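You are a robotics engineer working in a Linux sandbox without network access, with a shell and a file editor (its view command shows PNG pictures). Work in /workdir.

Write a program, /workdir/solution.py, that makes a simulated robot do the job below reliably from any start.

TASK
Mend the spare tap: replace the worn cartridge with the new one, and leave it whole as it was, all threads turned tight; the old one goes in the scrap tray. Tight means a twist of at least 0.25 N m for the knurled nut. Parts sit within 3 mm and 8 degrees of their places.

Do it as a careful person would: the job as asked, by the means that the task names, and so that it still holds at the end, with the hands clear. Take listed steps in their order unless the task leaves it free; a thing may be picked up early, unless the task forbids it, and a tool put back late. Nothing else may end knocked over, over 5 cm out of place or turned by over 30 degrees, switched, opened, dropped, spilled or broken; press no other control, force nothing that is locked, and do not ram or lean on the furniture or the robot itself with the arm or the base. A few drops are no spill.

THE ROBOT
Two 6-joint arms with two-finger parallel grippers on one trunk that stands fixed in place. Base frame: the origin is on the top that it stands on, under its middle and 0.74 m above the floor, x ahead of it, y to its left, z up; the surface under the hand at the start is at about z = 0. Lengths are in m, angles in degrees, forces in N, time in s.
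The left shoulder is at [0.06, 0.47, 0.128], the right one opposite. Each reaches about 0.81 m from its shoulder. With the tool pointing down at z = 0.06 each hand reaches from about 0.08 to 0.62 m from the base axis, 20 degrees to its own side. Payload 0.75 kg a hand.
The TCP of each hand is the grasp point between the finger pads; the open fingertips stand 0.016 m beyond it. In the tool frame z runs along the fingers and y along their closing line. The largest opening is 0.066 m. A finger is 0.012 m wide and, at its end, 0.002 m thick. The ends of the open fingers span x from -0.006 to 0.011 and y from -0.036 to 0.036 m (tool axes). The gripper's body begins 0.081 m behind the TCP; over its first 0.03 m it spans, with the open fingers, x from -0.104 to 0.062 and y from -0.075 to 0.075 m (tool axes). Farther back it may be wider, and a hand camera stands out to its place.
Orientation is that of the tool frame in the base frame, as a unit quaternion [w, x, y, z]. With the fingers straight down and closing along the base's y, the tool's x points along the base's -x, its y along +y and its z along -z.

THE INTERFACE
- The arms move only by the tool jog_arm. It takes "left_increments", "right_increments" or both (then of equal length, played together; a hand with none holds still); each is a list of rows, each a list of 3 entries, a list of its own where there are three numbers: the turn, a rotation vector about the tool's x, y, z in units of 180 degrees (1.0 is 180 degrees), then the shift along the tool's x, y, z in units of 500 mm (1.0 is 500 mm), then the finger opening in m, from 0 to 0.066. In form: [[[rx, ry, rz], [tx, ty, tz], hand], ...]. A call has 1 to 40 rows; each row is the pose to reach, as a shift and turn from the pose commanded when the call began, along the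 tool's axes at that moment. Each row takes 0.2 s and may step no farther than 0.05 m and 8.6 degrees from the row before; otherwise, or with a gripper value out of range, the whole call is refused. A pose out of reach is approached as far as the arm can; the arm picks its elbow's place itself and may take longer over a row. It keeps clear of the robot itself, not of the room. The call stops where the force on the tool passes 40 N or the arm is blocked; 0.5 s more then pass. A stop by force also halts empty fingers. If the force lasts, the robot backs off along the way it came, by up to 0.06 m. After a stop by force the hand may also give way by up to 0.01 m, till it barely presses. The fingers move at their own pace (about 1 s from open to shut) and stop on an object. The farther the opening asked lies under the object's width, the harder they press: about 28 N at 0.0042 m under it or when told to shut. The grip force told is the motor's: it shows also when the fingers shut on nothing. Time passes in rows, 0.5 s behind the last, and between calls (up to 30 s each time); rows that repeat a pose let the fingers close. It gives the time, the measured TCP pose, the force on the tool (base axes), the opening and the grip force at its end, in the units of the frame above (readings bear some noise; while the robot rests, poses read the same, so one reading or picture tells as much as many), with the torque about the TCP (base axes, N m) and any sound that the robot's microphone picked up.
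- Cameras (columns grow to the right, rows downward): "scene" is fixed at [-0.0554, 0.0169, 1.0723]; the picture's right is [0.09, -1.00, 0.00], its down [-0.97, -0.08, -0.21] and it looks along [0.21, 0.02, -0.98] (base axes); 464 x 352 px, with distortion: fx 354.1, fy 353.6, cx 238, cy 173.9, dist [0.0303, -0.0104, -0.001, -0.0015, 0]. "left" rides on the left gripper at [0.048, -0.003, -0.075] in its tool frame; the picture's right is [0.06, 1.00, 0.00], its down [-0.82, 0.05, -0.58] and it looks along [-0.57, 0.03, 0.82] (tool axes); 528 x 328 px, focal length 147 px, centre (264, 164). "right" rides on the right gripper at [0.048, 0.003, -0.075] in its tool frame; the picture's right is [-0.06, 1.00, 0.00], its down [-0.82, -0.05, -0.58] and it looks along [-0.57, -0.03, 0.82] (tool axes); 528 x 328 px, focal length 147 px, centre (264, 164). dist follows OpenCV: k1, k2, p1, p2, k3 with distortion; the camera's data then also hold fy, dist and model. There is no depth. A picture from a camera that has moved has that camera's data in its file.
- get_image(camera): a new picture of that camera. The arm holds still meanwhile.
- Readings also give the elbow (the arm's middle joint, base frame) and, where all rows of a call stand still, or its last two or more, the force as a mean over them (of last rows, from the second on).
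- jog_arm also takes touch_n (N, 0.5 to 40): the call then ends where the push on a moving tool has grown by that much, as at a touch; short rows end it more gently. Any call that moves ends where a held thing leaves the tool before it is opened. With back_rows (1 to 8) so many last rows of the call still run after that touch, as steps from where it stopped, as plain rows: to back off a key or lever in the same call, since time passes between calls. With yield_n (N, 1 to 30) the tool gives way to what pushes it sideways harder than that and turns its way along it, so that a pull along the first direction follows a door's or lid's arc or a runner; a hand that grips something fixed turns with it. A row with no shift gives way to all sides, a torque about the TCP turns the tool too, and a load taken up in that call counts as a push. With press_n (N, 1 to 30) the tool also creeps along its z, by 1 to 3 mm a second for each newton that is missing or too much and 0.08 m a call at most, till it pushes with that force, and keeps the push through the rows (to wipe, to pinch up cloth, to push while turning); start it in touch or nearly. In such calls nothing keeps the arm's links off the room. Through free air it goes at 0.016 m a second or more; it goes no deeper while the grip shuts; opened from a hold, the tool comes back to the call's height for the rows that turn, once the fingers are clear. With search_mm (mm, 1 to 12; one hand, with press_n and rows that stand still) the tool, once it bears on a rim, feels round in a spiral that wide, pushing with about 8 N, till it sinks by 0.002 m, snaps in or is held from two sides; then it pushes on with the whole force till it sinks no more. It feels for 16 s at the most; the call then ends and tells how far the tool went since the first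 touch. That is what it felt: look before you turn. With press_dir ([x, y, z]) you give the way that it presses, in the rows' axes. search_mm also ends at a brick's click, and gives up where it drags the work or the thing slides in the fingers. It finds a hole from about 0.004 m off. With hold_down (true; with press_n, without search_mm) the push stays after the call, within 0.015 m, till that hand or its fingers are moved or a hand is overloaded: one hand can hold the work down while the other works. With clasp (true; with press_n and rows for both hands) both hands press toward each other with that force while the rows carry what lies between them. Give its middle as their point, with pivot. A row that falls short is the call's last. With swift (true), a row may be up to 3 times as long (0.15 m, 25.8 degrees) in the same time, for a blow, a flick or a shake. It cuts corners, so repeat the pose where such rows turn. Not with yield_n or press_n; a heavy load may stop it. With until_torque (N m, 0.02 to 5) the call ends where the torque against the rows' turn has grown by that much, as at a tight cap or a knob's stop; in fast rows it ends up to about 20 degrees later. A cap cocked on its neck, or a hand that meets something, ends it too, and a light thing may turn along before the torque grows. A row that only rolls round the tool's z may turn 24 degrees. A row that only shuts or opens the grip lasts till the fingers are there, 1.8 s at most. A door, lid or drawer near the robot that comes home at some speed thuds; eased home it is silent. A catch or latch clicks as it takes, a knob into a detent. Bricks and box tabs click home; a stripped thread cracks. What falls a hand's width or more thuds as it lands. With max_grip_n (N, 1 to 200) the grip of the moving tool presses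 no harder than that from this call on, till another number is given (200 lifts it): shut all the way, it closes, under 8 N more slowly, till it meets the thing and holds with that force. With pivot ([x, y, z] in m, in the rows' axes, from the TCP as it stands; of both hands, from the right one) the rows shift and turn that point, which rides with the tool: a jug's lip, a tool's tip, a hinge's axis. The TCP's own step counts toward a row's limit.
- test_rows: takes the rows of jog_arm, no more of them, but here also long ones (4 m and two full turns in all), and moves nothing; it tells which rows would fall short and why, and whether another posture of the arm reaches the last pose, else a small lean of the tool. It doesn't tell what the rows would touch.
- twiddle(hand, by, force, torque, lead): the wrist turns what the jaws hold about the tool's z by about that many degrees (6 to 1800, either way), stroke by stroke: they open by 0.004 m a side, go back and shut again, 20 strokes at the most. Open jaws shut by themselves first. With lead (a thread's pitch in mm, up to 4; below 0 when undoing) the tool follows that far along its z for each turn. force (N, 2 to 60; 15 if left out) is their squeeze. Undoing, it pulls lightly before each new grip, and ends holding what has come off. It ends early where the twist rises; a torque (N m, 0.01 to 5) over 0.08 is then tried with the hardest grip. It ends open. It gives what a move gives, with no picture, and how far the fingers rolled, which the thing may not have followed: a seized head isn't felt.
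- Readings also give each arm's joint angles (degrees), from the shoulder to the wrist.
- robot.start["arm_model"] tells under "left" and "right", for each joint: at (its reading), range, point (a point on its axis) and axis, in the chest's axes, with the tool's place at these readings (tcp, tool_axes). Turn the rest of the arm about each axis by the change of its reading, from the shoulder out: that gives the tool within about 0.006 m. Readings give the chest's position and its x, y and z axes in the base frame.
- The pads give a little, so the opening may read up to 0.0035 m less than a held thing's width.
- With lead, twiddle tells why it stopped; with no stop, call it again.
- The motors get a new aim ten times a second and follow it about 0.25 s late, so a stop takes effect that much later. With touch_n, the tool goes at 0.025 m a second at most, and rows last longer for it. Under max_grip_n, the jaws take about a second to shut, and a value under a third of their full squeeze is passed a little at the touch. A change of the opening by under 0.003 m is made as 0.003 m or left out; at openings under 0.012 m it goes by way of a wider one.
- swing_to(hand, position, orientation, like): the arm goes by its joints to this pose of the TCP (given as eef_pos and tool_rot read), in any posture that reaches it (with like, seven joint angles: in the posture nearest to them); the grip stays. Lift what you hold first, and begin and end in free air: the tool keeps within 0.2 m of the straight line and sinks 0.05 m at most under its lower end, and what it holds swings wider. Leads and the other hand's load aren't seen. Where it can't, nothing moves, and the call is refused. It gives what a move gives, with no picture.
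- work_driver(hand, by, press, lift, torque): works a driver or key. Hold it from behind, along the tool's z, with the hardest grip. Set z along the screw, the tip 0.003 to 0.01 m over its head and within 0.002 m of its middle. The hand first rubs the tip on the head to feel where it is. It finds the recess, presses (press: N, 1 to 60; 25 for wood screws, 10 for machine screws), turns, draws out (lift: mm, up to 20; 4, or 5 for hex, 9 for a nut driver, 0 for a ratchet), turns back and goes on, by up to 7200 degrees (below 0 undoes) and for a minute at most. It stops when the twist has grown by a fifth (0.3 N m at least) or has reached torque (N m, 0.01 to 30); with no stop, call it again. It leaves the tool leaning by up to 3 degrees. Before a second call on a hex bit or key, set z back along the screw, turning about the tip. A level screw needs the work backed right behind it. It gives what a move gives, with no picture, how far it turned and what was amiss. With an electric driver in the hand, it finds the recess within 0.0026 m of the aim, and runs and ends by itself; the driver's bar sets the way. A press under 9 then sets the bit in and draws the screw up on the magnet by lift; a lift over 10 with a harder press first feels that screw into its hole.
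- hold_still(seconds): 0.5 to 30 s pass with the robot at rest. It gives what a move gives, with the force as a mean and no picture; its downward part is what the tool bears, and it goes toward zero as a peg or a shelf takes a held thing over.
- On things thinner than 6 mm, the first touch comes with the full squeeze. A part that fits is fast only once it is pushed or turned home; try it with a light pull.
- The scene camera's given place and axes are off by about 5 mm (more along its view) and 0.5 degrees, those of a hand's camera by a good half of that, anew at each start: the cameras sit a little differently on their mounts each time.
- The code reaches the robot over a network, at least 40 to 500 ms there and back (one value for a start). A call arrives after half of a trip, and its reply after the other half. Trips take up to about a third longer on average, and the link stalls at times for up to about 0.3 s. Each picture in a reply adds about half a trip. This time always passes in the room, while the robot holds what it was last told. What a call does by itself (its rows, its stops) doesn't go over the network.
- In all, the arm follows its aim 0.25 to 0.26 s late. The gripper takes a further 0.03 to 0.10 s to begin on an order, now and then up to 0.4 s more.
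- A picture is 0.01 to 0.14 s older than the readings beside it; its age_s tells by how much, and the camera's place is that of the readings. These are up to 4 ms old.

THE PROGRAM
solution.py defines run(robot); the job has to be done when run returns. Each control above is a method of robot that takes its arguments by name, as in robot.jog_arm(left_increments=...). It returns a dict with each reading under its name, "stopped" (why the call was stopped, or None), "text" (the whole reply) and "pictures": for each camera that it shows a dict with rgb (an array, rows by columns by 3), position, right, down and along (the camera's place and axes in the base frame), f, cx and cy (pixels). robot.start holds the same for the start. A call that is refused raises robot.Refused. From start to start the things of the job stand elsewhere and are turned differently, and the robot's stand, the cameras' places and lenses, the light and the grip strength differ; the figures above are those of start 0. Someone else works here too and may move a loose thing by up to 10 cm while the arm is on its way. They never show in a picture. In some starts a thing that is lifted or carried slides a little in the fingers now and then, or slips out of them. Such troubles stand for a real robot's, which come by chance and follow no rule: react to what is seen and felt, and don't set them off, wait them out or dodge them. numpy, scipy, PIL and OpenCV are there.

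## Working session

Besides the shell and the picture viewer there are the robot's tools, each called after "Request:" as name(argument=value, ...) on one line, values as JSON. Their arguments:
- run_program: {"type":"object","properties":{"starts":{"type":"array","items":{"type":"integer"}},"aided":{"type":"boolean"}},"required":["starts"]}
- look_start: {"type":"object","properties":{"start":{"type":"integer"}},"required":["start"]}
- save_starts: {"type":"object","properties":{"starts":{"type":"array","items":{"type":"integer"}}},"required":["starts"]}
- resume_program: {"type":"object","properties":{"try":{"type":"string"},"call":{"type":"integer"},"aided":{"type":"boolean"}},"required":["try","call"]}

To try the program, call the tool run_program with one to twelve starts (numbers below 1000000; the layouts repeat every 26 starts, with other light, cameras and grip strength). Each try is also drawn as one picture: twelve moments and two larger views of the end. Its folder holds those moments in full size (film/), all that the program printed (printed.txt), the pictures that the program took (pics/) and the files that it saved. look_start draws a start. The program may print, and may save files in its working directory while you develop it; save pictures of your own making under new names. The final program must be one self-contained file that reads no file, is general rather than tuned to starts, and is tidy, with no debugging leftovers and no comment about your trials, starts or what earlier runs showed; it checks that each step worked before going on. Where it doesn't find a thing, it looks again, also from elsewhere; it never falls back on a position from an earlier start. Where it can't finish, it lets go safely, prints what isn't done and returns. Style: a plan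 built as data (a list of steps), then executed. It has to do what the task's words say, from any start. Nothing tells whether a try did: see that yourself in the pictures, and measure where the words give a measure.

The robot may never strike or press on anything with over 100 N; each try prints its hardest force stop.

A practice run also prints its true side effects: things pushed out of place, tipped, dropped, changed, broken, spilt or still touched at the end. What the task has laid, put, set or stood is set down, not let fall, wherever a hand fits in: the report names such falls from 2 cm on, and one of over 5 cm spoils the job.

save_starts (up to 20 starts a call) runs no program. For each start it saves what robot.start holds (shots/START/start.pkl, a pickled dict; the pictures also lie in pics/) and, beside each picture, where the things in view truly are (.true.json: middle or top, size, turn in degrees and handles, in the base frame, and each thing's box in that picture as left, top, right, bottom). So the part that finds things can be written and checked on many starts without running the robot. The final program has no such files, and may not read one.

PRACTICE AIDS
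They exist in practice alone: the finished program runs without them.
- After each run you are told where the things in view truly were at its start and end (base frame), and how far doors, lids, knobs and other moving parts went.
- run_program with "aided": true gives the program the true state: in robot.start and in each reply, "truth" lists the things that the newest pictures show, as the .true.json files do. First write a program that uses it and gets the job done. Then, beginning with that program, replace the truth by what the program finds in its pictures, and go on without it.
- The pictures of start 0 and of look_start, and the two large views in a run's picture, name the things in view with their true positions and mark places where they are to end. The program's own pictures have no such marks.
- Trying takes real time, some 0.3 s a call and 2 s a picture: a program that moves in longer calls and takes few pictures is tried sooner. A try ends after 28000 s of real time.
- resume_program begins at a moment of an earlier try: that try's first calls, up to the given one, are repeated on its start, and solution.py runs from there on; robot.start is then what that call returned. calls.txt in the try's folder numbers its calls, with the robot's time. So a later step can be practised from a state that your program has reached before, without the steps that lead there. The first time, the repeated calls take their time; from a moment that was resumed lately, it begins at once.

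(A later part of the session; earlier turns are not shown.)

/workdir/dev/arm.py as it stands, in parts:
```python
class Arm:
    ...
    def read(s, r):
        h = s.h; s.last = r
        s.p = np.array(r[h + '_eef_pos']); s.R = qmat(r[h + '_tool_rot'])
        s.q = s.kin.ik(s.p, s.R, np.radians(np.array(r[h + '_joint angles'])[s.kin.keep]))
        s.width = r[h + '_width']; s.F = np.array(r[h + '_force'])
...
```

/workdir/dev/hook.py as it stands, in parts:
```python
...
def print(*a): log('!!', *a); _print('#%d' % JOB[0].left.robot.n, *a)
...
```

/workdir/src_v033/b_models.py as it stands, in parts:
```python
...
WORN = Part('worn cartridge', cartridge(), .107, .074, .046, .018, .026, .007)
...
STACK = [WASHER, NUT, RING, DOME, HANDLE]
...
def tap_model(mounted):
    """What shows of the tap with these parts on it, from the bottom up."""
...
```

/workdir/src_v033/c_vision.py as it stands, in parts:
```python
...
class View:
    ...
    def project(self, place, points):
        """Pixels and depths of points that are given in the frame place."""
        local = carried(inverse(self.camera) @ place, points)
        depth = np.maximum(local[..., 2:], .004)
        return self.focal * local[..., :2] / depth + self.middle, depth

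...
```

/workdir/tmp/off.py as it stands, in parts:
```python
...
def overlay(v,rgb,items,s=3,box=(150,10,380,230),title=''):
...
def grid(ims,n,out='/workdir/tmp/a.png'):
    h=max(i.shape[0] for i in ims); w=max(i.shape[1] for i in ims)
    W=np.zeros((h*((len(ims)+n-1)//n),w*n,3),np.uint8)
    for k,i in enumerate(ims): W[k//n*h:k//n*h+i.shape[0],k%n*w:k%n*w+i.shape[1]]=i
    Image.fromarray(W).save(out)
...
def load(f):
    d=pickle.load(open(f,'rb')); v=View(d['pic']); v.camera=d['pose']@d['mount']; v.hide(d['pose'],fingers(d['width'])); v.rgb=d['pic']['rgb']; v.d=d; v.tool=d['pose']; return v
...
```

Request:
run_program(starts=[77,78,79,80,81,82,83,84,85,86,87,88], aided=true)

```text
start 77: the program ran to its end; ended at 491 s after 347 calls; force stops 0; side effects: mixer worn was dropped, not set down; picture: runs/034_start77/film.png
truly, at the start (base frame, m): spare tap middle [0.181, -0.03, 0.067], turned -94.0 degrees; new cartridge middle [0.093, 0.196, 0.041], turned -90.0 degrees; mixer handle middle [0.18, -0.03, 0.177], turned -94.0 degrees; dome cover middle [0.21, -0.032, 0.139], turned -94.0 degrees; scrap tray top [0.145, -0.202, 0.004], turned -100.0 degrees; leaflet middle [0.435, 0.014, 0.133], turned -96.0 degrees; scrap tray middle [0.145, -0.202, 0.013], turned -100.0 degrees; parts tray middle [0.139, 0.256, 0.006], turned -90.0 degrees
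truly, at the end (base frame, m): 
mixer handle from [ 301.1 -275.4  242.1] to ([212, -265, 12], 0)
dome cover from [ 265.4 -157.3  242.8] to ([269, -204, 24], 180)
limiter ring from [ 257.6 -125.8  235.0] to ([239, -92, 24], 0)
knurled nut from [ 277.3 -189.6  231.1] to ([301, -114, 13], 180)
thrust washer from [ 262.8 -126.6  236.3] to ([237, -78, 28], 23)
worn cartridge from [ 154.4 -168.6  242.0] to None
new cartridge from [217.0  36.9 232.1] to None
END 347 clock 491

start 78: the program ran to its end; ended at 538 s after 361 calls; force stops 0; side effects: mixer worn was dropped, not set down; picture: runs/034_start78/film.png
truly, at the start (base frame, m): spare tap middle [0.225, -0.034, 0.067], turned -106.0 degrees; new cartridge middle [0.124, 0.138, 0.041], turned -79.0 degrees; mixer handle middle [0.224, -0.034, 0.177], turned -106.0 degrees; dome cover middle [0.254, -0.043, 0.139], turned -106.0 degrees; scrap tray top [0.131, -0.227, 0.004], turned -89.0 degrees; scrap tray middle [0.131, -0.227, 0.013], turned -89.0 degrees; leaflet middle [0.457, 0.027, 0.133], turned -86.0 degrees; parts tray middle [0.157, 0.206, 0.006], turned -79.0 degrees; napkin middle [0.373, -0.533, 0.027], its own corners [[0.411, -0.531, 0.006], [0.45, -0.594, 0.025], [0.287, -0.662, 0.007], [0.294, -0.414, 0.044]], 36% lying open
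truly, at the end (base frame, m): spare tap middle [0.225, -0.034, 0.067], turned -107.0 degrees; new cartridge middle [0.211, 0.062, 0.015], turned -91.0 degrees; thrust washer middle [0.344, -0.158, 0.002], turned -149.0 degrees; limiter ring middle [0.345, -0.051, 0.004], turned -91.0 degrees; mixer handle middle [0.253, -0.369, 0.012], turned 131.0 degrees; knurled nut middle [0.377, -0.416, 0.024], turned 86.0 degrees; dome cover middle [0.234, -0.112, 0.044], turned -99.0 degrees; worn cartridge middle [0.13, -0.222, 0.041], turned -94.0 degrees; scrap tray top [0.131, -0.227, 0.004], turned -89.0 degrees; napkin middle [0.373, -0.534, 0.026], its own corners [[0.412, -0.533, 0.006], [0.451, -0.595, 0.025], [0.287, -0.662, 0.007], [0.295, -0.415, 0.044]], 36% lying open; linen basket middle [0.37, -0.556, 0.033], turned -90.0 degrees; parts tray middle [0.157, 0.206, 0.006], turned -79.0 degrees; scrap tray middle [0.131, -0.227, 0.013], turned -89.0 degrees; leaflet middle [0.457, 0.027, 0.133], turned -86.0 degrees
mixer handle from [ 313.7 -208.5  228.1] to ([253, -369, 12], 180)
dome cover from [ 265.1 -158.3  233.9] to ([234, -112, 44], 0)
limiter ring from [ 241.7 -145.1  239.0] to ([345, -51, 4], 0)
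knurled nut from [ 252.5 -120.5  234.6] to ([377, -416, 24], 90)
thrust washer from [ 262.9 -164.9  235.7] to ([344, -158, 2], 0)
worn cartridge from [ 129.2 -223.1   92.7] to ([130, -222, 41], 0)
new cartridge from [215.8  71.9 242.2] to ([211, 62, 15], 90)
END 361 clock 538

start 79: the program ran to its end; ended at 512 s after 369 calls; force stops 0; side effects: mixer worn was dropped, not set down; picture: runs/034_start79/film.png
truly, at the start (base frame, m): spare tap middle [0.207, -0.062, 0.067], turned -105.0 degrees; new cartridge middle [0.128, 0.138, 0.041], turned -76.0 degrees; mixer handle middle [0.205, -0.062, 0.177], turned -105.0 degrees; dome cover middle [0.235, -0.07, 0.139], turned -105.0 degrees; scrap tray top [0.175, -0.256, 0.004], turned -83.0 degrees; napkin middle [0.373, -0.583, 0.027], its own corners [[0.411, -0.581, 0.006], [0.45, -0.644, 0.025], [0.287, -0.712, 0.007], [0.294, -0.464, 0.044]], 36% lying open; linen basket middle [0.37, -0.605, 0.033], turned -90.0 degrees; scrap tray middle [0.175, -0.256, 0.013], turned -83.0 degrees; leaflet middle [0.449, -0.065, 0.133], turned -85.0 degrees; parts tray middle [0.159, 0.207, 0.006], turned -76.0 degrees
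truly, at the end (base frame, m): spare tap middle [0.206, -0.063, 0.067], turned -105.0 degrees; new cartridge middle [0.249, -0.005, 0.057], turned -84.0 degrees; thrust washer middle [0.269, -0.105, 0.026], turned -65.0 degrees; limiter ring middle [0.243, -0.12, 0.024], turned -106.0 degrees; mixer handle middle [0.231, -0.216, 0.019], turned -41.0 degrees; knurled nut middle [0.282, -0.268, 0.013], turned -50.0 degrees; dome cover middle [0.257, -0.311, 0.027], turned 152.0 degrees; worn cartridge middle [0.212, -0.152, 0.026], turned -134.0 degrees; scrap tray top [0.159, -0.257, 0.004], turned -81.0 degrees; napkin middle [0.373, -0.583, 0.027], its own corners [[0.411, -0.581, 0.006], [0.45, -0.644, 0.025], [0.287, -0.712, 0.007], [0.294, -0.464, 0.044]], 36% lying open; scrap tray middle [0.159, -0.257, 0.013], turned -81.0 degrees; linen basket middle [0.37, -0.605, 0.033], turned -90.0 degrees; parts tray middle [0.159, 0.207, 0.006], turned -76.0 degrees; leaflet middle [0.45, -0.064, 0.133], turned -85.0 degrees
mixer handle from [ 320.4 -293.0  241.4] to ([233, -212, 19], 10)
dome cover from [ 299.1 -245.8  240.6] to ([266, -292, 27], 90)
limiter ring from [ 249.8 -159.1  233.0] to ([243, -119, 24], 0)
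knurled nut from [ 292.0 -246.4  231.6] to ([282, -268, 13], 0)
thrust washer from [ 265.0 -137.1  233.1] to ([269, -105, 26], 15)
worn cartridge from [ 184.8 -180.6  239.2] to ([212, -152, 26], 70)
new cartridge from [255.1  -7.3  89.0] to ([249, -5, 57], 0)
END 369 clock 512

start 80: the program ran to its end; ended at 110 s after 96 calls; force stops 0; side effects: none; picture: runs/034_start80/film.png
truly, at the start (base frame, m): spare tap middle [0.164, 0.009, 0.067], turned -89.0 degrees; new cartridge middle [0.077, 0.242, 0.041], turned -112.0 degrees; mixer handle middle [0.163, 0.009, 0.177], turned -89.0 degrees; dome cover middle [0.194, 0.01, 0.139], turned -89.0 degrees; scrap tray top [0.123, -0.176, 0.004], turned -91.0 degrees; leaflet middle [0.454, 0.023, 0.133], turned -88.0 degrees; scrap tray middle [0.123, -0.176, 0.013], turned -91.0 degrees; parts tray middle [0.142, 0.28, 0.006], turned -112.0 degrees
truly, at the end (base frame, m): spare tap middle [0.164, 0.009, 0.067], turned -89.0 degrees; new cartridge middle [0.077, 0.242, 0.041], turned -112.0 degrees; mixer handle middle [0.235, 0.34, 0.022], turned 71.0 degrees; dome cover middle [0.194, 0.01, 0.139], turned -89.0 degrees; worn cartridge middle [0.193, 0.01, 0.144], turned -89.0 degrees; scrap tray top [0.123, -0.176, 0.004], turned -91.0 degrees; leaflet middle [0.454, 0.023, 0.133], turned -88.0 degrees; napkin middle [0.373, -0.483, 0.027], its own corners [[0.411, -0.481, 0.006], [0.45, -0.544, 0.025], [0.287, -0.612, 0.007], [0.294, -0.364, 0.044]], 36% lying open; parts tray middle [0.142, 0.28, 0.006], turned -113.0 degrees; linen basket middle [0.37, -0.505, 0.033], turned -90.0 degrees; scrap tray middle [0.123, -0.176, 0.013], turned -91.0 degrees
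mixer handle from [301.4 247.6 239.1] to ([235, 340, 22], 90)
dome cover the tap does not look as it should
END 96 clock 110

start 81: the program ran to its end; ended at 581 s after 360 calls; force stops 0; side effects: mixer worn was dropped, not set down; picture: runs/034_start81/film.png
truly, at the start (base frame, m): spare tap middle [0.2, -0.022, 0.067], turned -71.0 degrees; new cartridge middle [0.101, 0.158, 0.041], turned -96.0 degrees; mixer handle middle [0.199, -0.023, 0.177], turned -70.0 degrees; dome cover middle [0.228, -0.013, 0.139], turned -71.0 degrees; scrap tray top [0.139, -0.219, 0.004], turned -101.0 degrees; leaflet middle [0.444, -0.019, 0.133], turned -91.0 degrees; scrap tray middle [0.139, -0.219, 0.013], turned -101.0 degrees; parts tray middle [0.153, 0.213, 0.006], turned -96.0 degrees
truly, at the end (base frame, m): spare tap middle [0.2, -0.023, 0.067], turned -71.0 degrees; new cartridge middle [0.16, 0.234, 0.018], turned 175.0 degrees; thrust washer middle [0.237, -0.108, 0.002], turned 176.0 degrees; limiter ring middle [0.292, -0.207, 0.004], turned -71.0 degrees; mixer handle middle [0.281, -0.397, 0.015], turned 7.0 degrees; knurled nut middle [0.253, -0.24, 0.013], turned -5.0 degrees; dome cover middle [0.276, -0.132, 0.024], turned -12.0 degrees; worn cartridge middle [0.254, -0.071, 0.036], turned -26.0 degrees; scrap tray top [0.139, -0.219, 0.004], turned -101.0 degrees; napkin middle [0.371, -0.533, 0.026], its own corners [[0.411, -0.531, 0.006], [0.45, -0.594, 0.025], [0.287, -0.663, 0.006], [0.292, -0.412, 0.055]], 36% lying open; linen basket middle [0.37, -0.555, 0.033], turned -90.0 degrees; scrap tray middle [0.139, -0.219, 0.013], turned -101.0 degrees; parts tray middle [0.153, 0.213, 0.006], turned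 -96.0 degrees; leaflet middle [0.444, -0.018, 0.133], turned -91.0 degrees
mixer handle from [ 324.6 -318.7  240.3] to ([281, -397, 15], 90)
dome cover from [ 346.7 -161.9  166.4] to ([275, -135, 24], 0)
limiter ring from [ 296.6 -201.0  146.3] to ([292, -206, 4], 0)
knurled nut from [ 281.8 -214.8  240.1] to ([253, -240, 13], 180)
thrust washer from [ 274.6 -147.5  240.4] to ([239, -103, 12], 141)
worn cartridge from [ 160.9 -179.2  241.0] to ([254, -71, 36], 89)
new cartridge from [201.9  48.8 236.3] to ([160, 234, 18], 90)
END 360 clock 581

start 82: the program ran to its end; ended at 586 s after 362 calls; force stops 0; side effects: mixer cartridge on the floor; mixer worn was dropped, not set down; picture: runs/034_start82/film.png
truly, at the start (base frame, m): spare tap middle [0.209, -0.002, 0.067], turned -54.0 degrees; new cartridge middle [0.14, 0.179, 0.041], turned -84.0 degrees; mixer handle middle [0.208, -0.003, 0.177], turned -54.0 degrees; dome cover middle [0.233, 0.016, 0.139], turned -54.0 degrees; scrap tray top [0.122, -0.23, 0.004], turned -83.0 degrees; leaflet middle [0.456, -0.025, 0.133], turned -87.0 degrees; scrap tray middle [0.122, -0.23, 0.013], turned -83.0 degrees; parts tray middle [0.179, 0.244, 0.006], turned -84.0 degrees
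truly, at the end (base frame, m): spare tap middle [0.207, -0.001, 0.067], turned -55.0 degrees; thrust washer middle [0.319, 0.266, 0.007], turned -163.0 degrees; limiter ring middle [0.339, 0.26, 0.004], turned -56.0 degrees; mixer handle middle [0.306, 0.107, 0.012], turned 156.0 degrees; knurled nut middle [0.175, 0.123, 0.019], turned -73.0 degrees; dome cover middle [0.465, 0.197, 0.029], turned 163.0 degrees; worn cartridge middle [0.301, -0.134, 0.014], turned -70.0 degrees; scrap tray top [0.122, -0.23, 0.004], turned -83.0 degrees; napkin middle [0.373, -0.533, 0.027], its own corners [[0.411, -0.531, 0.006], [0.45, -0.594, 0.025], [0.287, -0.662, 0.007], [0.294, -0.414, 0.044]], 36% lying open; linen basket middle [0.37, -0.555, 0.033], turned -90.0 degrees; parts tray middle [0.178, 0.245, 0.006], turned -84.0 degrees; scrap tray middle [0.122, -0.23, 0.013], turned -83.0 degrees; leaflet middle [0.457, -0.025, 0.133], turned -87.0 degrees
mixer handle from [294.8 223.3 242.8] to ([308, 107, 12], 180)
dome cover from [280.6 164.6 242.5] to ([294, 209, 27], 90)
limiter ring from [340.9 264.1 157.9] to ([339, 260, 4], 0)
knurled nut from [285.2 229.9 242.0] to ([175, 123, 19], 163)
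thrust washer from [316.3 269.9 231.7] to ([319, 266, 7], 161)
worn cartridge from [ 139.0 -196.4  242.2] to ([301, -134, 14], 90)
new cartridge from [170.0 115.7 240.8] to ([80, 158, -726], 90)
END 362 clock 586

start 83: the program ran to its end; ended at 623 s after 373 calls; force stops 0; side effects: mixer worn was dropped, not set down; picture: runs/034_start83/film.png
truly, at the start (base frame, m): spare tap middle [0.201, 0.019, 0.067], turned -80.0 degrees; new cartridge middle [0.105, 0.187, 0.041], turned -99.0 degrees; mixer handle middle [0.2, 0.019, 0.177], turned -80.0 degrees; dome cover middle [0.23, 0.025, 0.139], turned -80.0 degrees; scrap tray top [0.123, -0.229, 0.004], turned -100.0 degrees; leaflet middle [0.429, 0.024, 0.133], turned -93.0 degrees; scrap tray middle [0.123, -0.229, 0.013], turned -100.0 degrees; parts tray middle [0.16, 0.239, 0.006], turned -99.0 degrees
truly, at the end (base frame, m): spare tap middle [0.201, 0.019, 0.067], turned -80.0 degrees; new cartridge middle [0.212, 0.211, 0.018], turned 126.0 degrees; thrust washer middle [0.292, 0.355, 0.002], turned 7.0 degrees; limiter ring middle [0.246, 0.171, 0.004], turned -78.0 degrees; mixer handle middle [0.41, 0.455, 0.012], turned -80.0 degrees; knurled nut middle [0.35, 0.307, 0.013], turned 85.0 degrees; dome cover middle [0.305, 0.1, 0.027], turned -173.0 degrees; worn cartridge middle [0.013, -0.178, 0.037], turned -163.0 degrees; scrap tray top [0.123, -0.229, 0.004], turned -100.0 degrees; napkin middle [0.373, -0.533, 0.027], its own corners [[0.411, -0.531, 0.006], [0.45, -0.594, 0.025], [0.287, -0.662, 0.007], [0.294, -0.414, 0.044]], 36% lying open; linen basket middle [0.37, -0.555, 0.033], turned -90.0 degrees; parts tray middle [0.153, 0.242, 0.006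], turned -98.0 degrees; scrap tray middle [0.123, -0.229, 0.013], turned -100.0 degrees; leaflet middle [0.429, 0.024, 0.133], turned -93.0 degrees
mixer handle from [345.7 307.4 239.6] to ([410, 455, 12], 180)
dome cover from [272.2 276.7 241.5] to ([305, 100, 27], 90)
limiter ring from [270.0 226.8 238.8] to ([246, 171, 4], 0)
knurled nut from [335.6 354.1 233.0] to ([350, 307, 13], 180)
thrust washer from [303.6 371.1 162.4] to ([292, 355, 2], 180)
worn cartridge from [ 103.1 -220.5  143.5] to ([13, -178, 37], 0)
new cartridge from [173.5 142.5 240.1] to ([212, 211, 18], 90)
END 373 clock 623

start 84: the program ran to its end; ended at 546 s after 330 calls; force stops 0; side effects: mixer ring on the floor; mixer worn was dropped, not set down; picture: runs/034_start84/film.png
truly, at the start (base frame, m): spare tap middle [0.163, 0.001, 0.067], turned -92.0 degrees; new cartridge middle [0.117, 0.164, 0.041], turned -97.0 degrees; mixer handle middle [0.162, 0.001, 0.177], turned -92.0 degrees; dome cover middle [0.193, 0.0, 0.139], turned -92.0 degrees; scrap tray top [0.179, -0.201, 0.004], turned -83.0 degrees; scrap tray middle [0.179, -0.201, 0.013], turned -83.0 degrees; leaflet middle [0.456, 0.024, 0.133], turned -96.0 degrees; parts tray middle [0.17, 0.218, 0.006], turned -97.0 degrees
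truly, at the end (base frame, m): 
mixer handle from [ 361.6 -286.1  133.4] to ([305, -188, 15], 90)
dome cover from [ 265.6 -238.6  241.0] to ([250, -189, 48], 10)
limiter ring from [ 275.5 -180.0  231.7] to None
knurled nut from [258.4 -89.0 236.3] to ([289, -109, 13], 180)
thrust washer from [ 293.2 -178.0  164.8] to None
worn cartridge from [ 175.7 -183.7  243.0] to None
new cartridge from [185.2  65.4 234.9] to None
END 330 clock 546

start 85: the program ran to its end; ended at 442 s after 335 calls; force stops 0; side effects: mixer worn was dropped, not set down; picture: runs/034_start85/film.png
truly, at the start (base frame, m): spare tap middle [0.207, -0.017, 0.067], turned -63.0 degrees; new cartridge middle [0.113, 0.173, 0.041], turned -71.0 degrees; mixer handle middle [0.206, -0.017, 0.177], turned -63.0 degrees; dome cover middle [0.233, -0.003, 0.139], turned -63.0 degrees; scrap tray top [0.126, -0.221, 0.004], turned -89.0 degrees; leaflet middle [0.448, 0.003, 0.133], turned -89.0 degrees; scrap tray middle [0.126, -0.221, 0.013], turned -89.0 degrees; parts tray middle [0.137, 0.245, 0.006], turned -71.0 degrees
truly, at the end (base frame, m): spare tap middle [0.204, -0.022, 0.067], turned -60.0 degrees; new cartridge middle [0.168, 0.103, 0.014], turned -175.0 degrees; thrust washer middle [0.241, -0.07, 0.022], turned -62.0 degrees; limiter ring middle [0.262, -0.202, 0.004], turned -64.0 degrees; mixer handle middle [0.329, -0.007, 0.015], turned 98.0 degrees; knurled nut middle [0.222, -0.19, 0.013], turned -6.0 degrees; dome cover middle [0.162, -0.061, 0.03], turned 156.0 degrees; worn cartridge middle [0.238, -0.143, 0.014], turned 95.0 degrees; scrap tray top [0.093, -0.222, 0.004], turned -78.0 degrees; napkin middle [0.373, -0.533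, 0.027], its own corners [[0.411, -0.531, 0.006], [0.45, -0.594, 0.025], [0.287, -0.662, 0.007], [0.294, -0.414, 0.044]], 36% lying open; linen basket middle [0.37, -0.555, 0.033], turned -90.0 degrees; parts tray middle [0.137, 0.245, 0.006], turned -71.0 degrees; scrap tray middle [0.093, -0.222, 0.013], turned -78.0 degrees
mixer handle from [ 300.8 -174.5  243.6] to ([329, -7, 15], 90)
dome cover from [ 259.5 -208.2  241.6] to ([163, -55, 31], 134)
limiter ring from [ 261.8 -203.9  230.9] to ([262, -202, 4], 0)
knurled nut from [ 222.1 -188.7  134.3] to ([222, -190, 13], 0)
thrust washer from [ 249.6 -105.1  236.7] to ([241, -70, 22], 0)
worn cartridge from [ 136.0 -173.1  241.3] to ([238, -143, 14], 90)
new cartridge from [197.9  53.6 226.2] to ([168, 103, 14], 90)
END 335 clock 442

start 86: the program ran to its end; ended at 515 s after 386 calls; force stops 0; side effects: mixer worn was dropped, not set down; picture: runs/034_start86/film.png
truly, at the start (base frame, m): spare tap middle [0.176, 0.008, 0.067], turned -83.0 degrees; new cartridge middle [0.065, 0.188, 0.041], turned -108.0 degrees; mixer handle middle [0.175, 0.008, 0.177], turned -83.0 degrees; dome cover middle [0.206, 0.012, 0.139], turned -83.0 degrees; scrap tray top [0.156, -0.191, 0.004], turned -97.0 degrees; leaflet middle [0.437, 0.022, 0.133], turned -92.0 degrees; scrap tray middle [0.156, -0.191, 0.013], turned -97.0 degrees; parts tray middle [0.128, 0.231, 0.006], turned -108.0 degrees
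truly, at the end (base frame, m): spare tap middle [0.177, 0.009, 0.067], turned -82.0 degrees; new cartridge middle [0.118, 0.203, 0.02], turned 28.0 degrees; thrust washer middle [0.258, 0.206, 0.002], turned 69.0 degrees; limiter ring middle [0.273, 0.147, 0.004], turned 145.0 degrees; mixer handle middle [0.335, 0.357, 0.012], turned -70.0 degrees; knurled nut middle [0.222, 0.079, 0.033], turned -31.0 degrees; dome cover middle [0.273, 0.106, 0.03], turned -21.0 degrees; worn cartridge middle [0.265, -0.193, 0.016], turned -135.0 degrees; scrap tray top [0.154, -0.191, 0.004], turned -97.0 degrees; scrap tray middle [0.154, -0.191, 0.013], turned -97.0 degrees; leaflet middle [0.437, 0.022, 0.133], turned -92.0 degrees; parts tray middle [0.128, 0.232, 0.006], turned -108.0 degrees; napkin middle [0.373, -0.533, 0.027], its own corners [[0.411, -0.531, 0.006], [0.45, -0.594, 0.025], [0.287, -0.662, 0.007], [0.294, -0.414, 0.044]], 36% lying open; linen basket middle [0.37, -0.555, 0.033], turned -90.0 degrees
mixer handle from [378.8 371.8 229.5] to ([335, 357, 12], 0)
dome cover from [271.7 177.6 241.2] to ([273, 106, 30], 136)
limiter ring from [252.3 189.6 164.2] to ([273, 147, 4], 180)
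knurled nut from [240.2 126.4 237.3] to ([222, 79, 33], 0)
thrust washer from [262.3 214.2  96.9] to ([258, 206, 2], 180)
worn cartridge from [ 190.0 -124.7  242.7] to ([265, -193, 16], 90)
new cartridge from [135.9 136.2 242.2] to ([118, 203, 20], 90)
END 386 clock 515

start 87: the program ran to its end; ended at 107 s after 95 calls; force stops 0; side effects: none; picture: runs/034_start87/film.png
truly, at the start (base frame, m): spare tap middle [0.199, -0.035, 0.067], turned -100.0 degrees; new cartridge middle [0.158, 0.153, 0.041], turned -65.0 degrees; mixer handle middle [0.198, -0.034, 0.177], turned -100.0 degrees; dome cover middle [0.229, -0.04, 0.139], turned -100.0 degrees; scrap tray top [0.171, -0.236, 0.004], turned -73.0 degrees; scrap tray middle [0.171, -0.236, 0.013], turned -73.0 degrees; leaflet middle [0.45, -0.004, 0.133], turned -87.0 degrees; parts tray middle [0.175, 0.226, 0.006], turned -65.0 degrees; napkin middle [0.373, -0.533, 0.027], its own corners [[0.411, -0.531, 0.006], [0.45, -0.594, 0.025], [0.287, -0.662, 0.007], [0.294, -0.414, 0.044]], 36% lying open
truly, at the end (base frame, m): spare tap middle [0.199, -0.035, 0.067], turned -100.0 degrees; new cartridge middle [0.158, 0.153, 0.041], turned -65.0 degrees; mixer handle middle [0.384, -0.312, 0.012], turned 127.0 degrees; dome cover middle [0.229, -0.04, 0.139], turned -100.0 degrees; worn cartridge middle [0.227, -0.04, 0.144], turned -100.0 degrees; scrap tray top [0.171, -0.236, 0.004], turned -73.0 degrees; scrap tray middle [0.171, -0.236, 0.013], turned -73.0 degrees; leaflet middle [0.45, -0.002, 0.133], turned -86.0 degrees; napkin middle [0.373, -0.533, 0.027], its own corners [[0.411, -0.531, 0.006], [0.45, -0.594, 0.025], [0.287, -0.662, 0.007], [0.294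, -0.414, 0.044]], 36% lying open; linen basket middle [0.37, -0.555, 0.033], turned -90.0 degrees; parts tray middle [0.175, 0.226, 0.006], turned -65.0 degrees
mixer handle from [ 276.8 -177.7  243.5] to ([384, -312, 12], 0)
dome cover the tap does not look as it should
END 95 clock 107

start 88: the program ran to its end; ended at 407 s after 327 calls; force stops 0; side effects: mixer worn was dropped, not set down; picture: runs/034_start88/film.png
truly, at the start (base frame, m): spare tap middle [0.211, -0.009, 0.067], turned -113.0 degrees; new cartridge middle [0.071, 0.21, 0.041], turned -115.0 degrees; mixer handle middle [0.21, -0.008, 0.177], turned -113.0 degrees; dome cover middle [0.238, -0.02, 0.139], turned -113.0 degrees; scrap tray top [0.156, -0.22, 0.004], turned -105.0 degrees; leaflet middle [0.45, 0.011, 0.133], turned -88.0 degrees; scrap tray middle [0.156, -0.22, 0.013], turned -105.0 degrees; parts tray middle [0.138, 0.245, 0.006], turned -115.0 degrees; napkin middle [0.373, -0.533, 0.027], its own corners [[0.411, -0.531, 0.006], [0.45, -0.594, 0.025], [0.287, -0.662, 0.007], [0.294, -0.414, 0.044]], 36% lying open
truly, at the end (base frame, m): 
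mixer handle from [ 269.8 -172.4  242.9] to ([146, -243, 16], 0)
dome cover from [ 264.5 -126.1  237.4] to ([287, -181, 24], 180)
limiter ring from [ 252.6 -189.5  241.6] to ([254, -150, 4], 0)
knurled nut from [ 306.5 -205.3  228.0] to None
thrust washer from [ 275.8 -171.9  241.3] to None
worn cartridge from [ 184.0 -150.1  241.8] to None
new cartridge the fingers did not get the new cartridge
END 327 clock 407
```

```bash
cd /workdir; export OMP_NUM_THREADS=1 OPENBLAS_NUM_THREADS=1; for s in 80 87; do ./lg 034_start$s tap,dome 55 99 | grep -E "fit_tap|look|see_tap" | awk '/look/{if(l)print l; l=$0; best=0; next} /fit_tap/{if($2>best){best=$2; b=$0}; l2=b; if(l!~/\|/) l=l" |"; sub(/\|.*/,"| " b,l)} END{print l}' | cut -c1-220; done
```

```text
 #57 look tap [164, 9, 67] y-89.0 t0 |  fit_tap 0.37 [193.3 18.3 -3.0] yaw 4.8 lean [1.8 -4.4] top [204.9 22.9 146.5] armlean [-1.1 2.2]
 #60 look tap [164, 9, 67] y-89.0 t0 |  fit_tap 0.30 [206.7 10.4 -6.9] yaw 1.3 lean [-2.0 0.1] top [206.4 5.2 143.0] armlean [-1.1 2.2]
 #63 look tap [164, 9, 67] y-89.0 t0 |  fit_tap 0.32 [213.5 21.7 -3.0] yaw 6.0 lean [5.2 -4.9] top [226.3 35.4 145.8] armlean [-1.1 2.2]
 #66 look tap [164, 9, 67] y-89.0 t0 |  fit_tap 0.40 [218.3 23.8 2.1] yaw -1.0 lean [-3.6 -3.3] top [227.0 14.3 151.5] armlean [-1.1 2.2]
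 #69 look tap [164, 9, 67] y-89.0 t0 |  fit_tap 0.39 [210.4 24.1 -5.7] yaw 5.5 lean [3.7 -5.7] top [225.3 33.7 143.3] armlean [-1.1 2.2]
 #72 look tap [164, 9, 67] y-89.0 t0 |  fit_tap 0.42 [208.7 23.6 -5.9] yaw 5.3 lean [2.8 -5.1] top [221.9 31.0 143.3] armlean [-1.1 2.2]
 #75 look tap [164, 9, 67] y-89.0 t0
 #78 look tap [164, 9, 67] y-89.0 t0
 #81 look tap [164, 9, 67] y-89.0 t0
 #86 look tap [164, 9, 67] y-89.0 t0
 #89 look tap [164, 9, 67] y-89.0 t0
 #92 look tap [164, 9, 67] y-89.0 t0
 #56 look tap [199, -35, 67] y-100.0 t0 |  fit_tap 0.35 [215.3 -39.8 1.3] yaw -12.0 lean [-2.6 -0.2] top [215.7 -46.7 151.1] armlean [-0.6 -3.5]
 #59 look tap [199, -35, 67] y-100.0 t0 |  fit_tap 0.42 [219.3 -24.2 2.6] yaw -12.8 lean [0.0 3.0] top [211.4 -24.1 152.4] armlean [-0.6 -3.5]
 #62 look tap [199, -35, 67] y-100.0 t0 |  fit_tap 0.40 [223.2 -25.9 6.9] yaw -6.7 lean [1.2 3.8] top [213.4 -22.7 156.6] armlean [-0.6 -3.5]
 #65 look tap [199, -35, 67] y-100.0 t0 |  fit_tap 0.54 [227.4 -28.6 6.9] yaw -13.0 lean [-0.3 3.7] top [217.8 -29.5 156.6] armlean [-0.6 -3.5]
 #68 look tap [199, -35, 67] y-100.0 t0 |  fit_tap 0.50 [223.5 -30.8 17.6] yaw -12.7 lean [-2.3 -1.6] top [227.6 -36.8 167.4] armlean [-0.9 0.2]
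 #71 look tap [199, -35, 67] y-100.0 t0 |  fit_tap 0.55 [223.8 -31.0 17.5] yaw -12.3 lean [-1.7 -2.1] top [229.2 -35.4 167.3] armlean [-0.9 0.2]
 #76 look tap [199, -35, 67] y-100.0 t0
 #79 look tap [199, -35, 67] y-100.0 t0
 #82 look tap [199, -35, 67] y-100.0 t0
 #87 look tap [199, -35, 67] y-100.0 t0
 #90 look tap [199, -35, 67] y-100.0 t0
 #93 look tap [199, -35, 67] y-100.0 t0
```

```bash
cd /workdir; export OMP_NUM_THREADS=1 OPENBLAS_NUM_THREADS=1; cat > tmp/r3.py <<'P'
exec(open('/workdir/tmp/off.py').read())
ims=[]
for s,ns in (80,(57,60,72)),(87,(56,65,71)):
    for n in ns:
        v=load('runs/034_start%d/v%03d.pkl'%(s,n)); F=[f for f in pickle.load(open('runs/034_start%d/fits.pkl'%s,'rb')) if f[0]==n]; f=max(F,key=lambda f:f[3])
        ims.append(overlay(v,v.rgb,[(f[2],tap_model([WORN]+STACK[:4]))],3,(170,0,350,200),'%d %d %.2f'%(s,n,f[3])))
grid(ims,3)
P
python3 tmp/r3.py; ./lg 034_start80 tap 14 20; ./lg 034_start80 tap 52 57 | head -20
```

```text
 #14 19s l [345.4 290.5 293.8] yaw 0.2 lean [-0.0 -0.7] F [-1.8, 1.2, -1.4] Tz 0.01 w 65.9 g 0.1
 #15 20s l [353.0 287.6 284.3] yaw 0.0 lean [0.7 0.6] F [0.3, -0.7, 1.7] Tz 0.04 w 65.9 g 0.1
 #16 look tap [164, 9, 67] y-89.0 t0
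 #17 23s l [216.4 11.9 261.8] yaw -0.7 lean [-0.9 25.0] F [-0.9, 5.9, -2.8] Tz -0.04 w 65.9 g 0.2
 #18 24s l [217.3 9.5 262.4] yaw 0.5 lean [-0.1 25.4] F [-0.5, 0.4, 1.2] Tz 0.06 w 65.9 g 0.1
 #19 look tap [164, 9, 67] y-89.0 t0
 #20 25s l [216.7 5.8 260.4] yaw -0.4 lean [-0.7 34.5] F [0.1, -7.2, 2.6] Tz 0.04 w 65.9 g 0.0
 #52 64s l [388.2 278.4 236.6] yaw -162.7 lean [5.6 -38.3] F [-5.7, 1.0, -2.1] Tz 0.07 w 65.9 g 0.0 ['left hand out of reach, approached as far as the arm can: row 18 (row 18: joint 5 at its end (1 is at the shoulder); short by 0.006 m and 3.0 degrees)']
 #53 67s l [237.2 338.6 76.5] yaw 179.4 lean [0.0 -45.6] F [2.9, -1.2, -0.7] Tz 0.03 w 65.9 g 0.0
 #54 look tap [164, 9, 67] y-89.0 t0
 > see_tap left
 #55 69s l [368.4 283.3 205.6] yaw 179.3 lean [-0.0 -45.1] F [-4.0, 2.9, -2.0] Tz 0.03 w 65.9 g 0.1 ['left hand out of reach, approached as far as the arm can: row 8 (row 8: joint 5 at its end (1 is at the shoulder); short by 0.029 m and 0.0 degrees)']
 #56 70s l [360.8 271.5 204.9] yaw 171.5 lean [-2.9 -44.5] F [-3.4, 1.4, -0.5] Tz 0.06 w 65.9 g 0.0 ['left hand out of reach, approached as far as the arm can: row 2 (row 2: joint 5 at its end (1 is at the shoulder); short by 0.013 m and 8.0 degrees)']
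 #57 look tap [164, 9, 67] y-89.0 t0
 fit_tap 0.37 [193.3 18.3 -3.0] yaw 4.8 lean [1.8 -4.4] top [204.9 22.9 146.5] armlean [-1.1 2.2]
```

View /workdir/tmp/a.png

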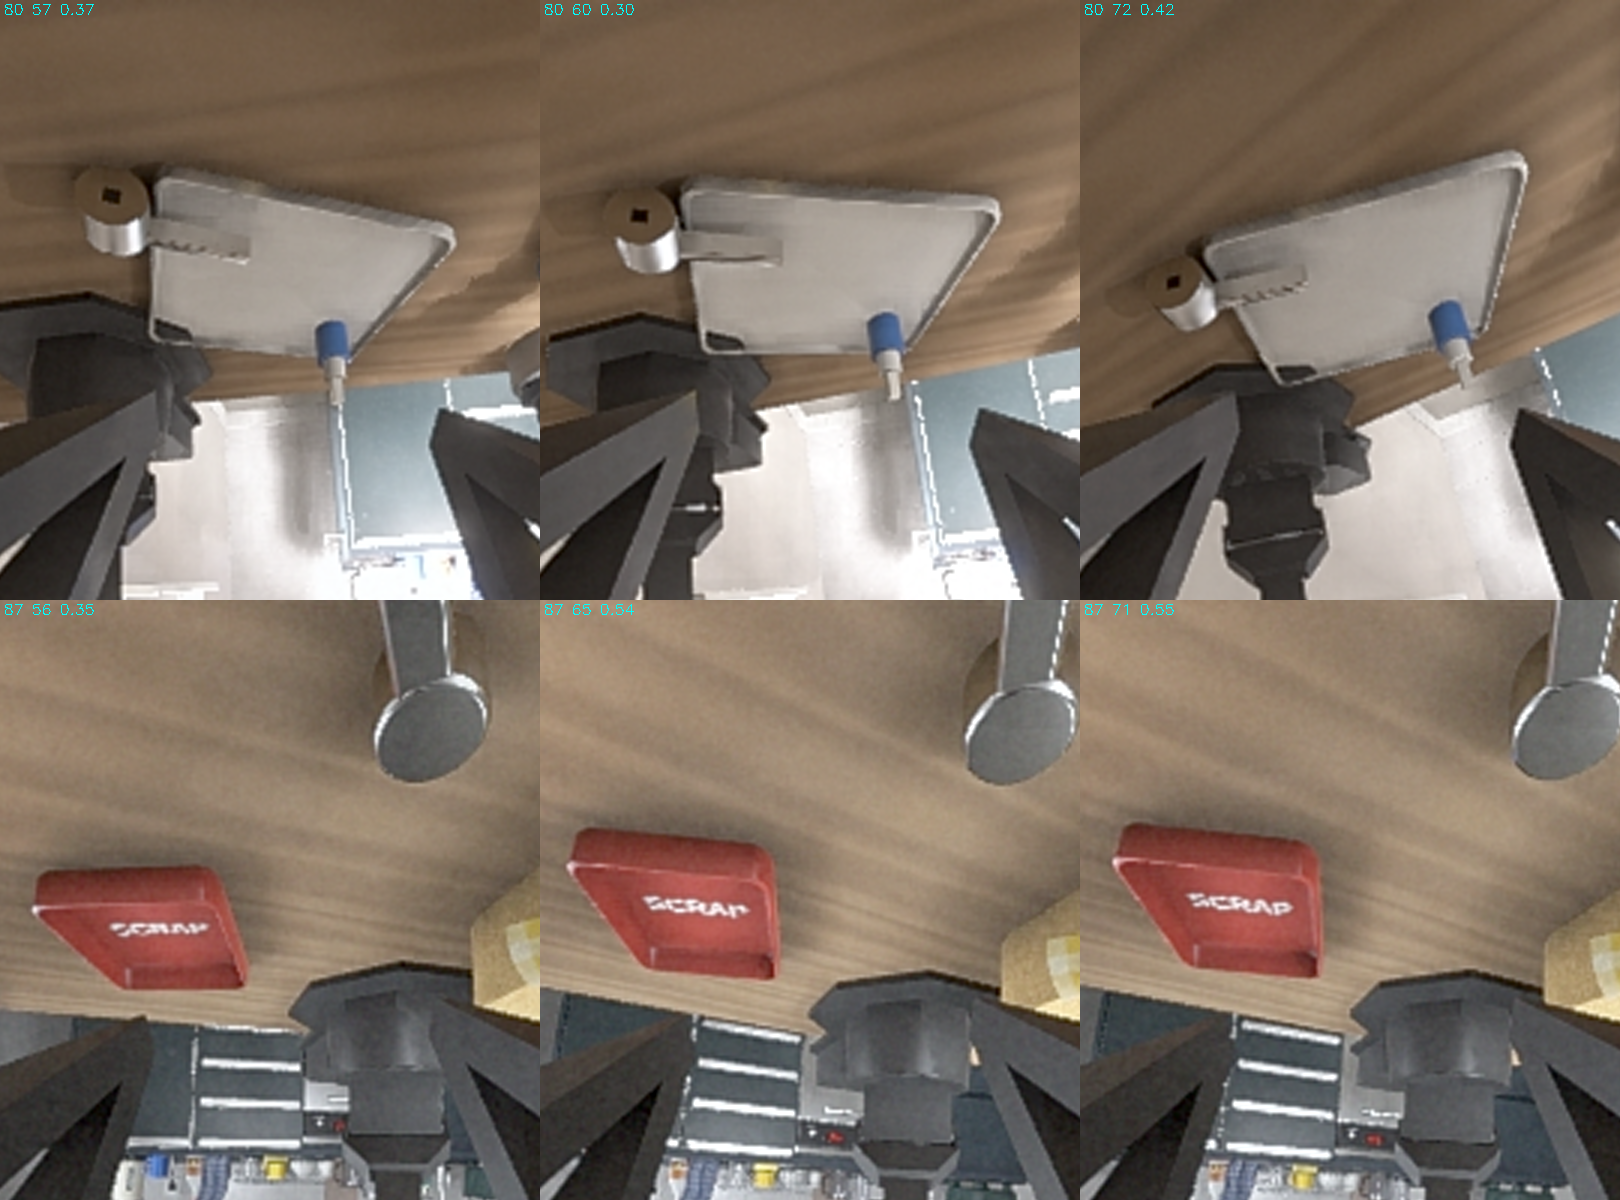

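```bash
cd /workdir; export OMP_NUM_THREADS=1 OPENBLAS_NUM_THREADS=1; cat > tmp/data.py <<'P'
exec(open('/workdir/tmp/off.py').read())
def truth_in(v,name):
    return next((t for t in v.d['truth'] or [] if t['name']==name and 'centre' in t),None)
def samples(name,kinds=('close',),runs='034'):
    for d in sorted(glob.glob('/workdir/runs/%s_*'%runs)):
        for t in pickle.load(open(d+'/tags.pkl','rb')):
            if t[1] in kinds and (len(t)<3 or t[2]==name):
                v=load(d+'/v%03d.pkl'%t[0]); v.tag='%s:%d'%(d.split('start')[1],t[0]); v.extra=t[3:]; v.start=int(d.split('start')[1]); tr=truth_in(v,name)
                if tr: yield v,tr
def crop(v,c,half=32,s=3,items=(),title=''):
    p=v.project(np.eye(4),[c])[0][0]; x=int(np.clip(p[0],half,528-half)); y=int(np.clip(p[1],half,328-half))
    return overlay(v,v.rgb,items,s,(x-half,y-half,x+half,y+half),title)
P
cat > tmp/r4.py <<'P'
exec(open('/workdir/tmp/data.py').read())
ims=[]
for name in sys.argv[3:]:
    for v,t in samples(name): ims.append(crop(v,t['centre'],int(sys.argv[1]),int(sys.argv[2]),title='%s t%d'%(v.tag,t['tilt'])))
print(len(ims)); grid(ims,1600//ims[0].shape[1])
P
python3 tmp/r4.py 50 2 'mixer handle'; cp tmp/a.png tmp/b.png; python3 tmp/r4.py 48 2 'dome cover' 'knurled nut'
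```

```text
32
57
```

View /workdir/tmp/b.png

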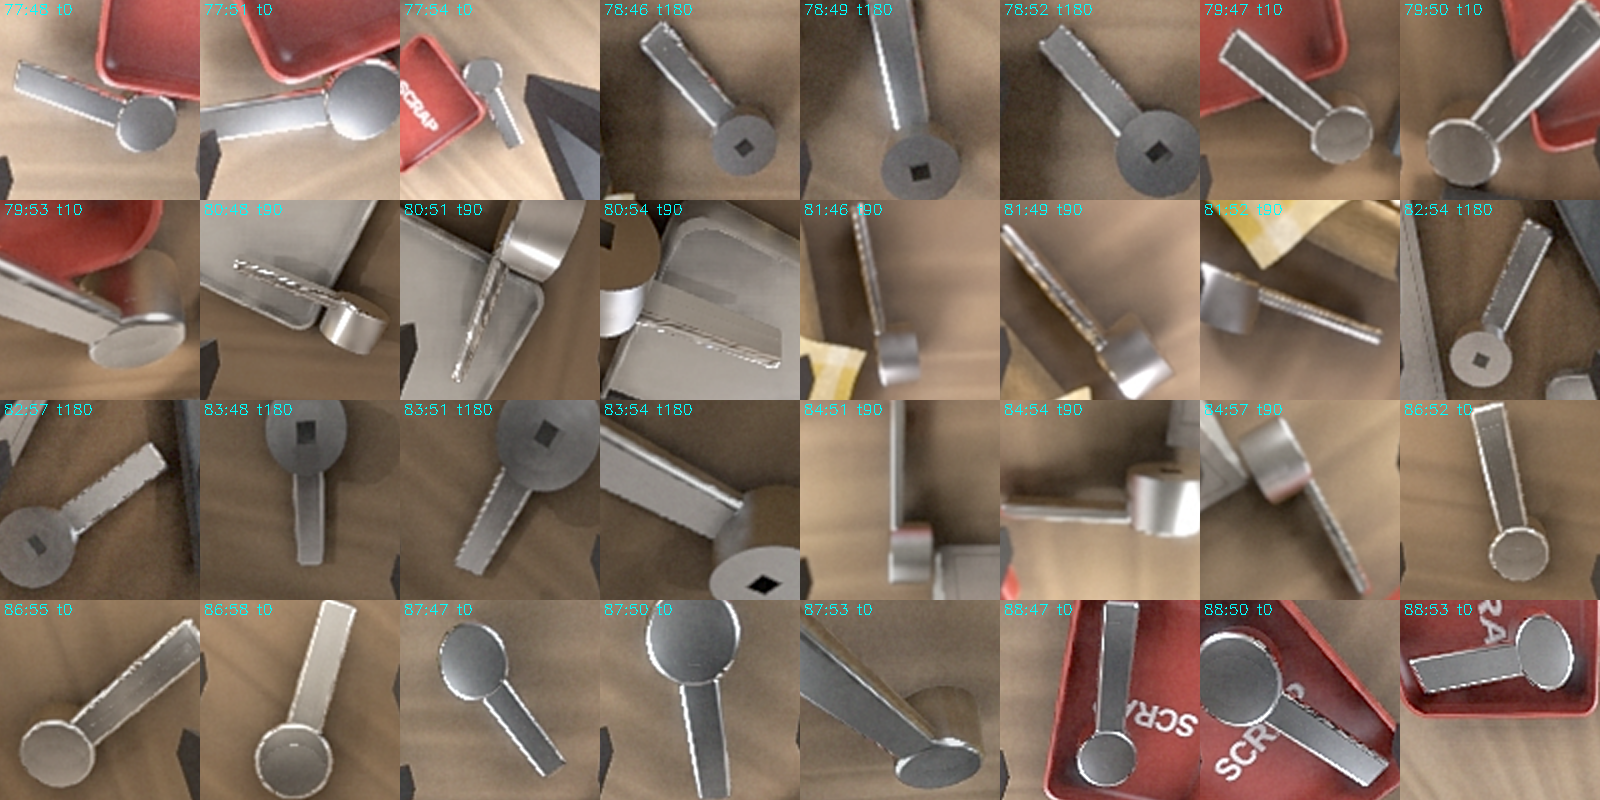

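View /workdir/tmp/a.png

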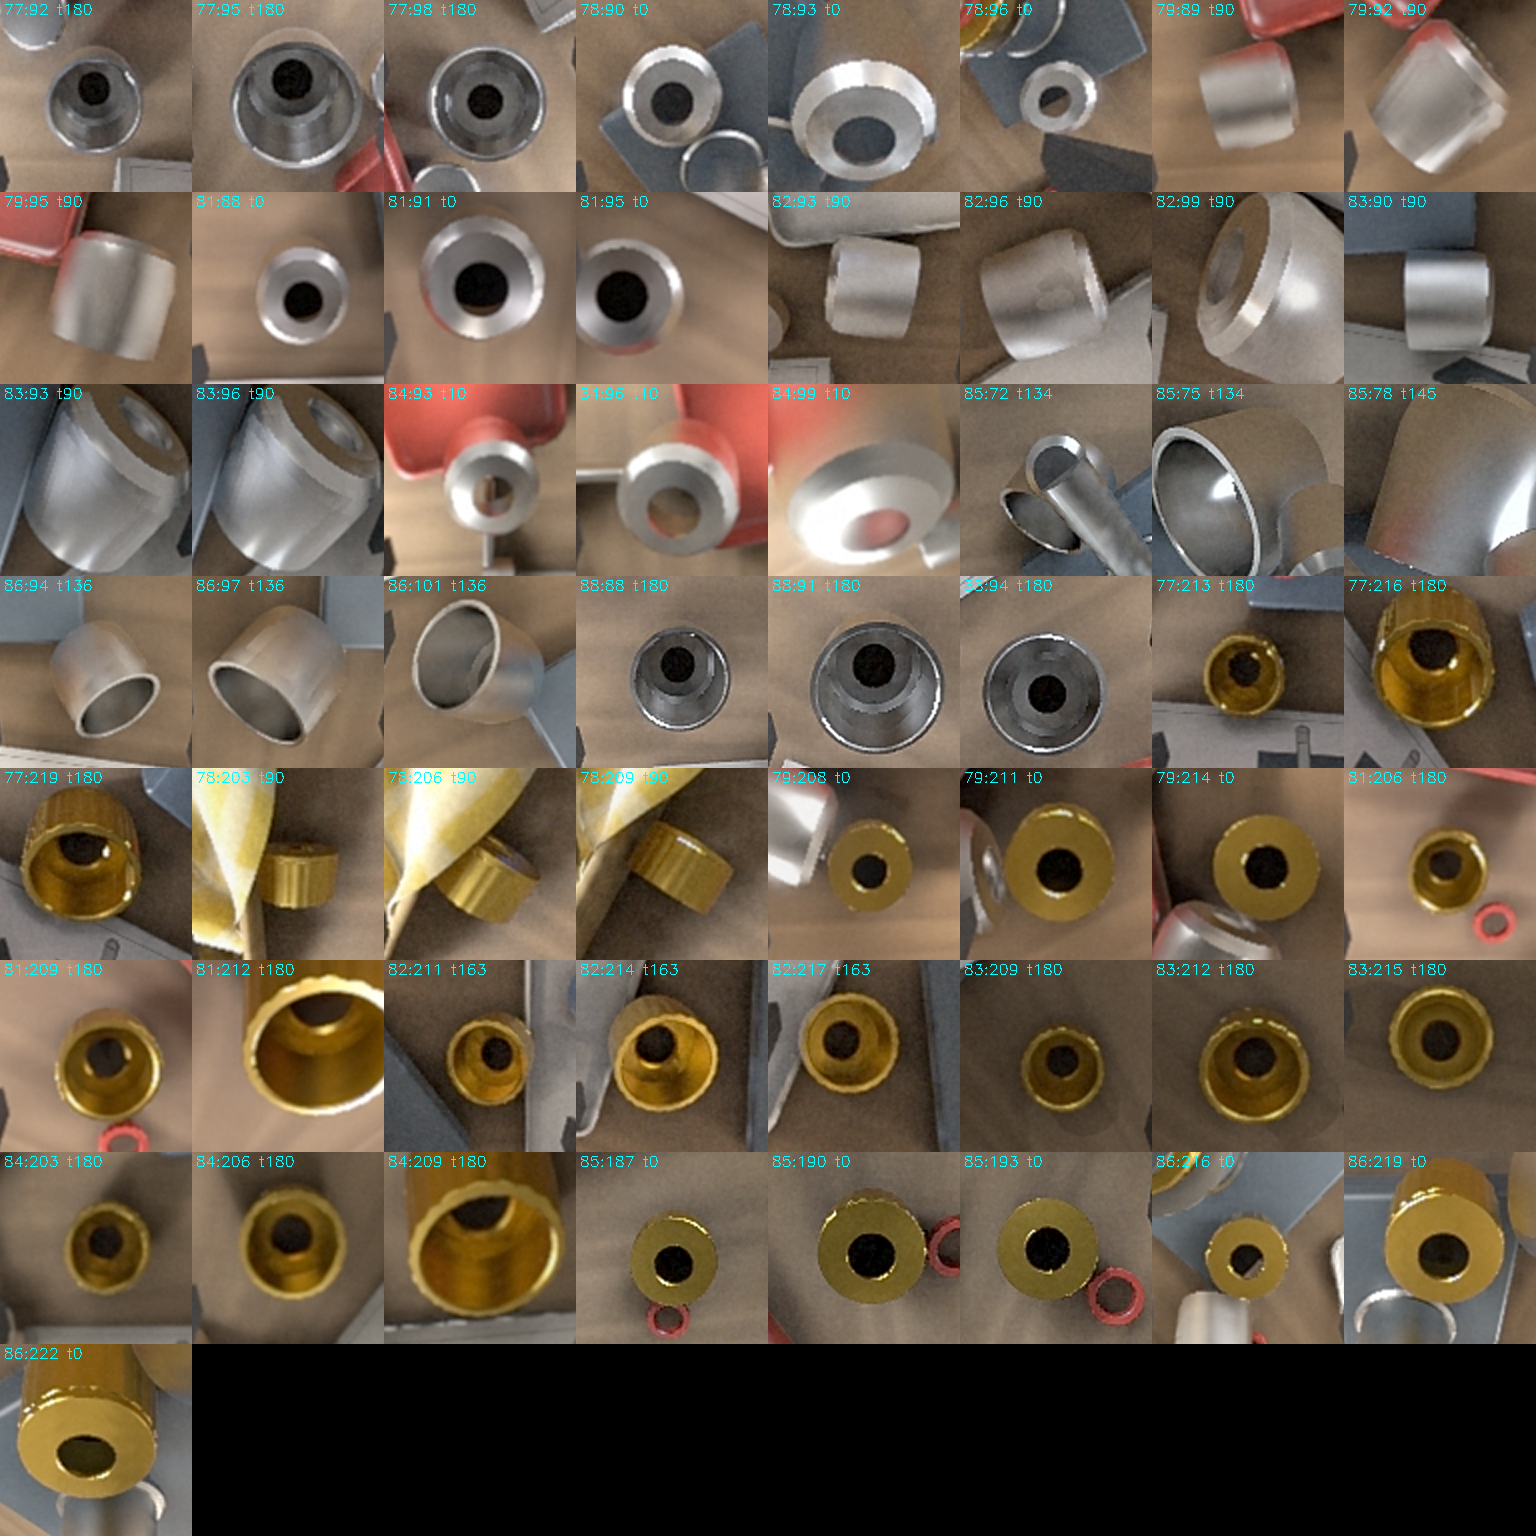

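```bash
cd /workdir; export OMP_NUM_THREADS=1 OPENBLAS_NUM_THREADS=1; python3 tmp/r4.py 40 2 'worn cartridge' 'new cartridge' 'thrust washer' 'limiter ring'
```

```text
87
```

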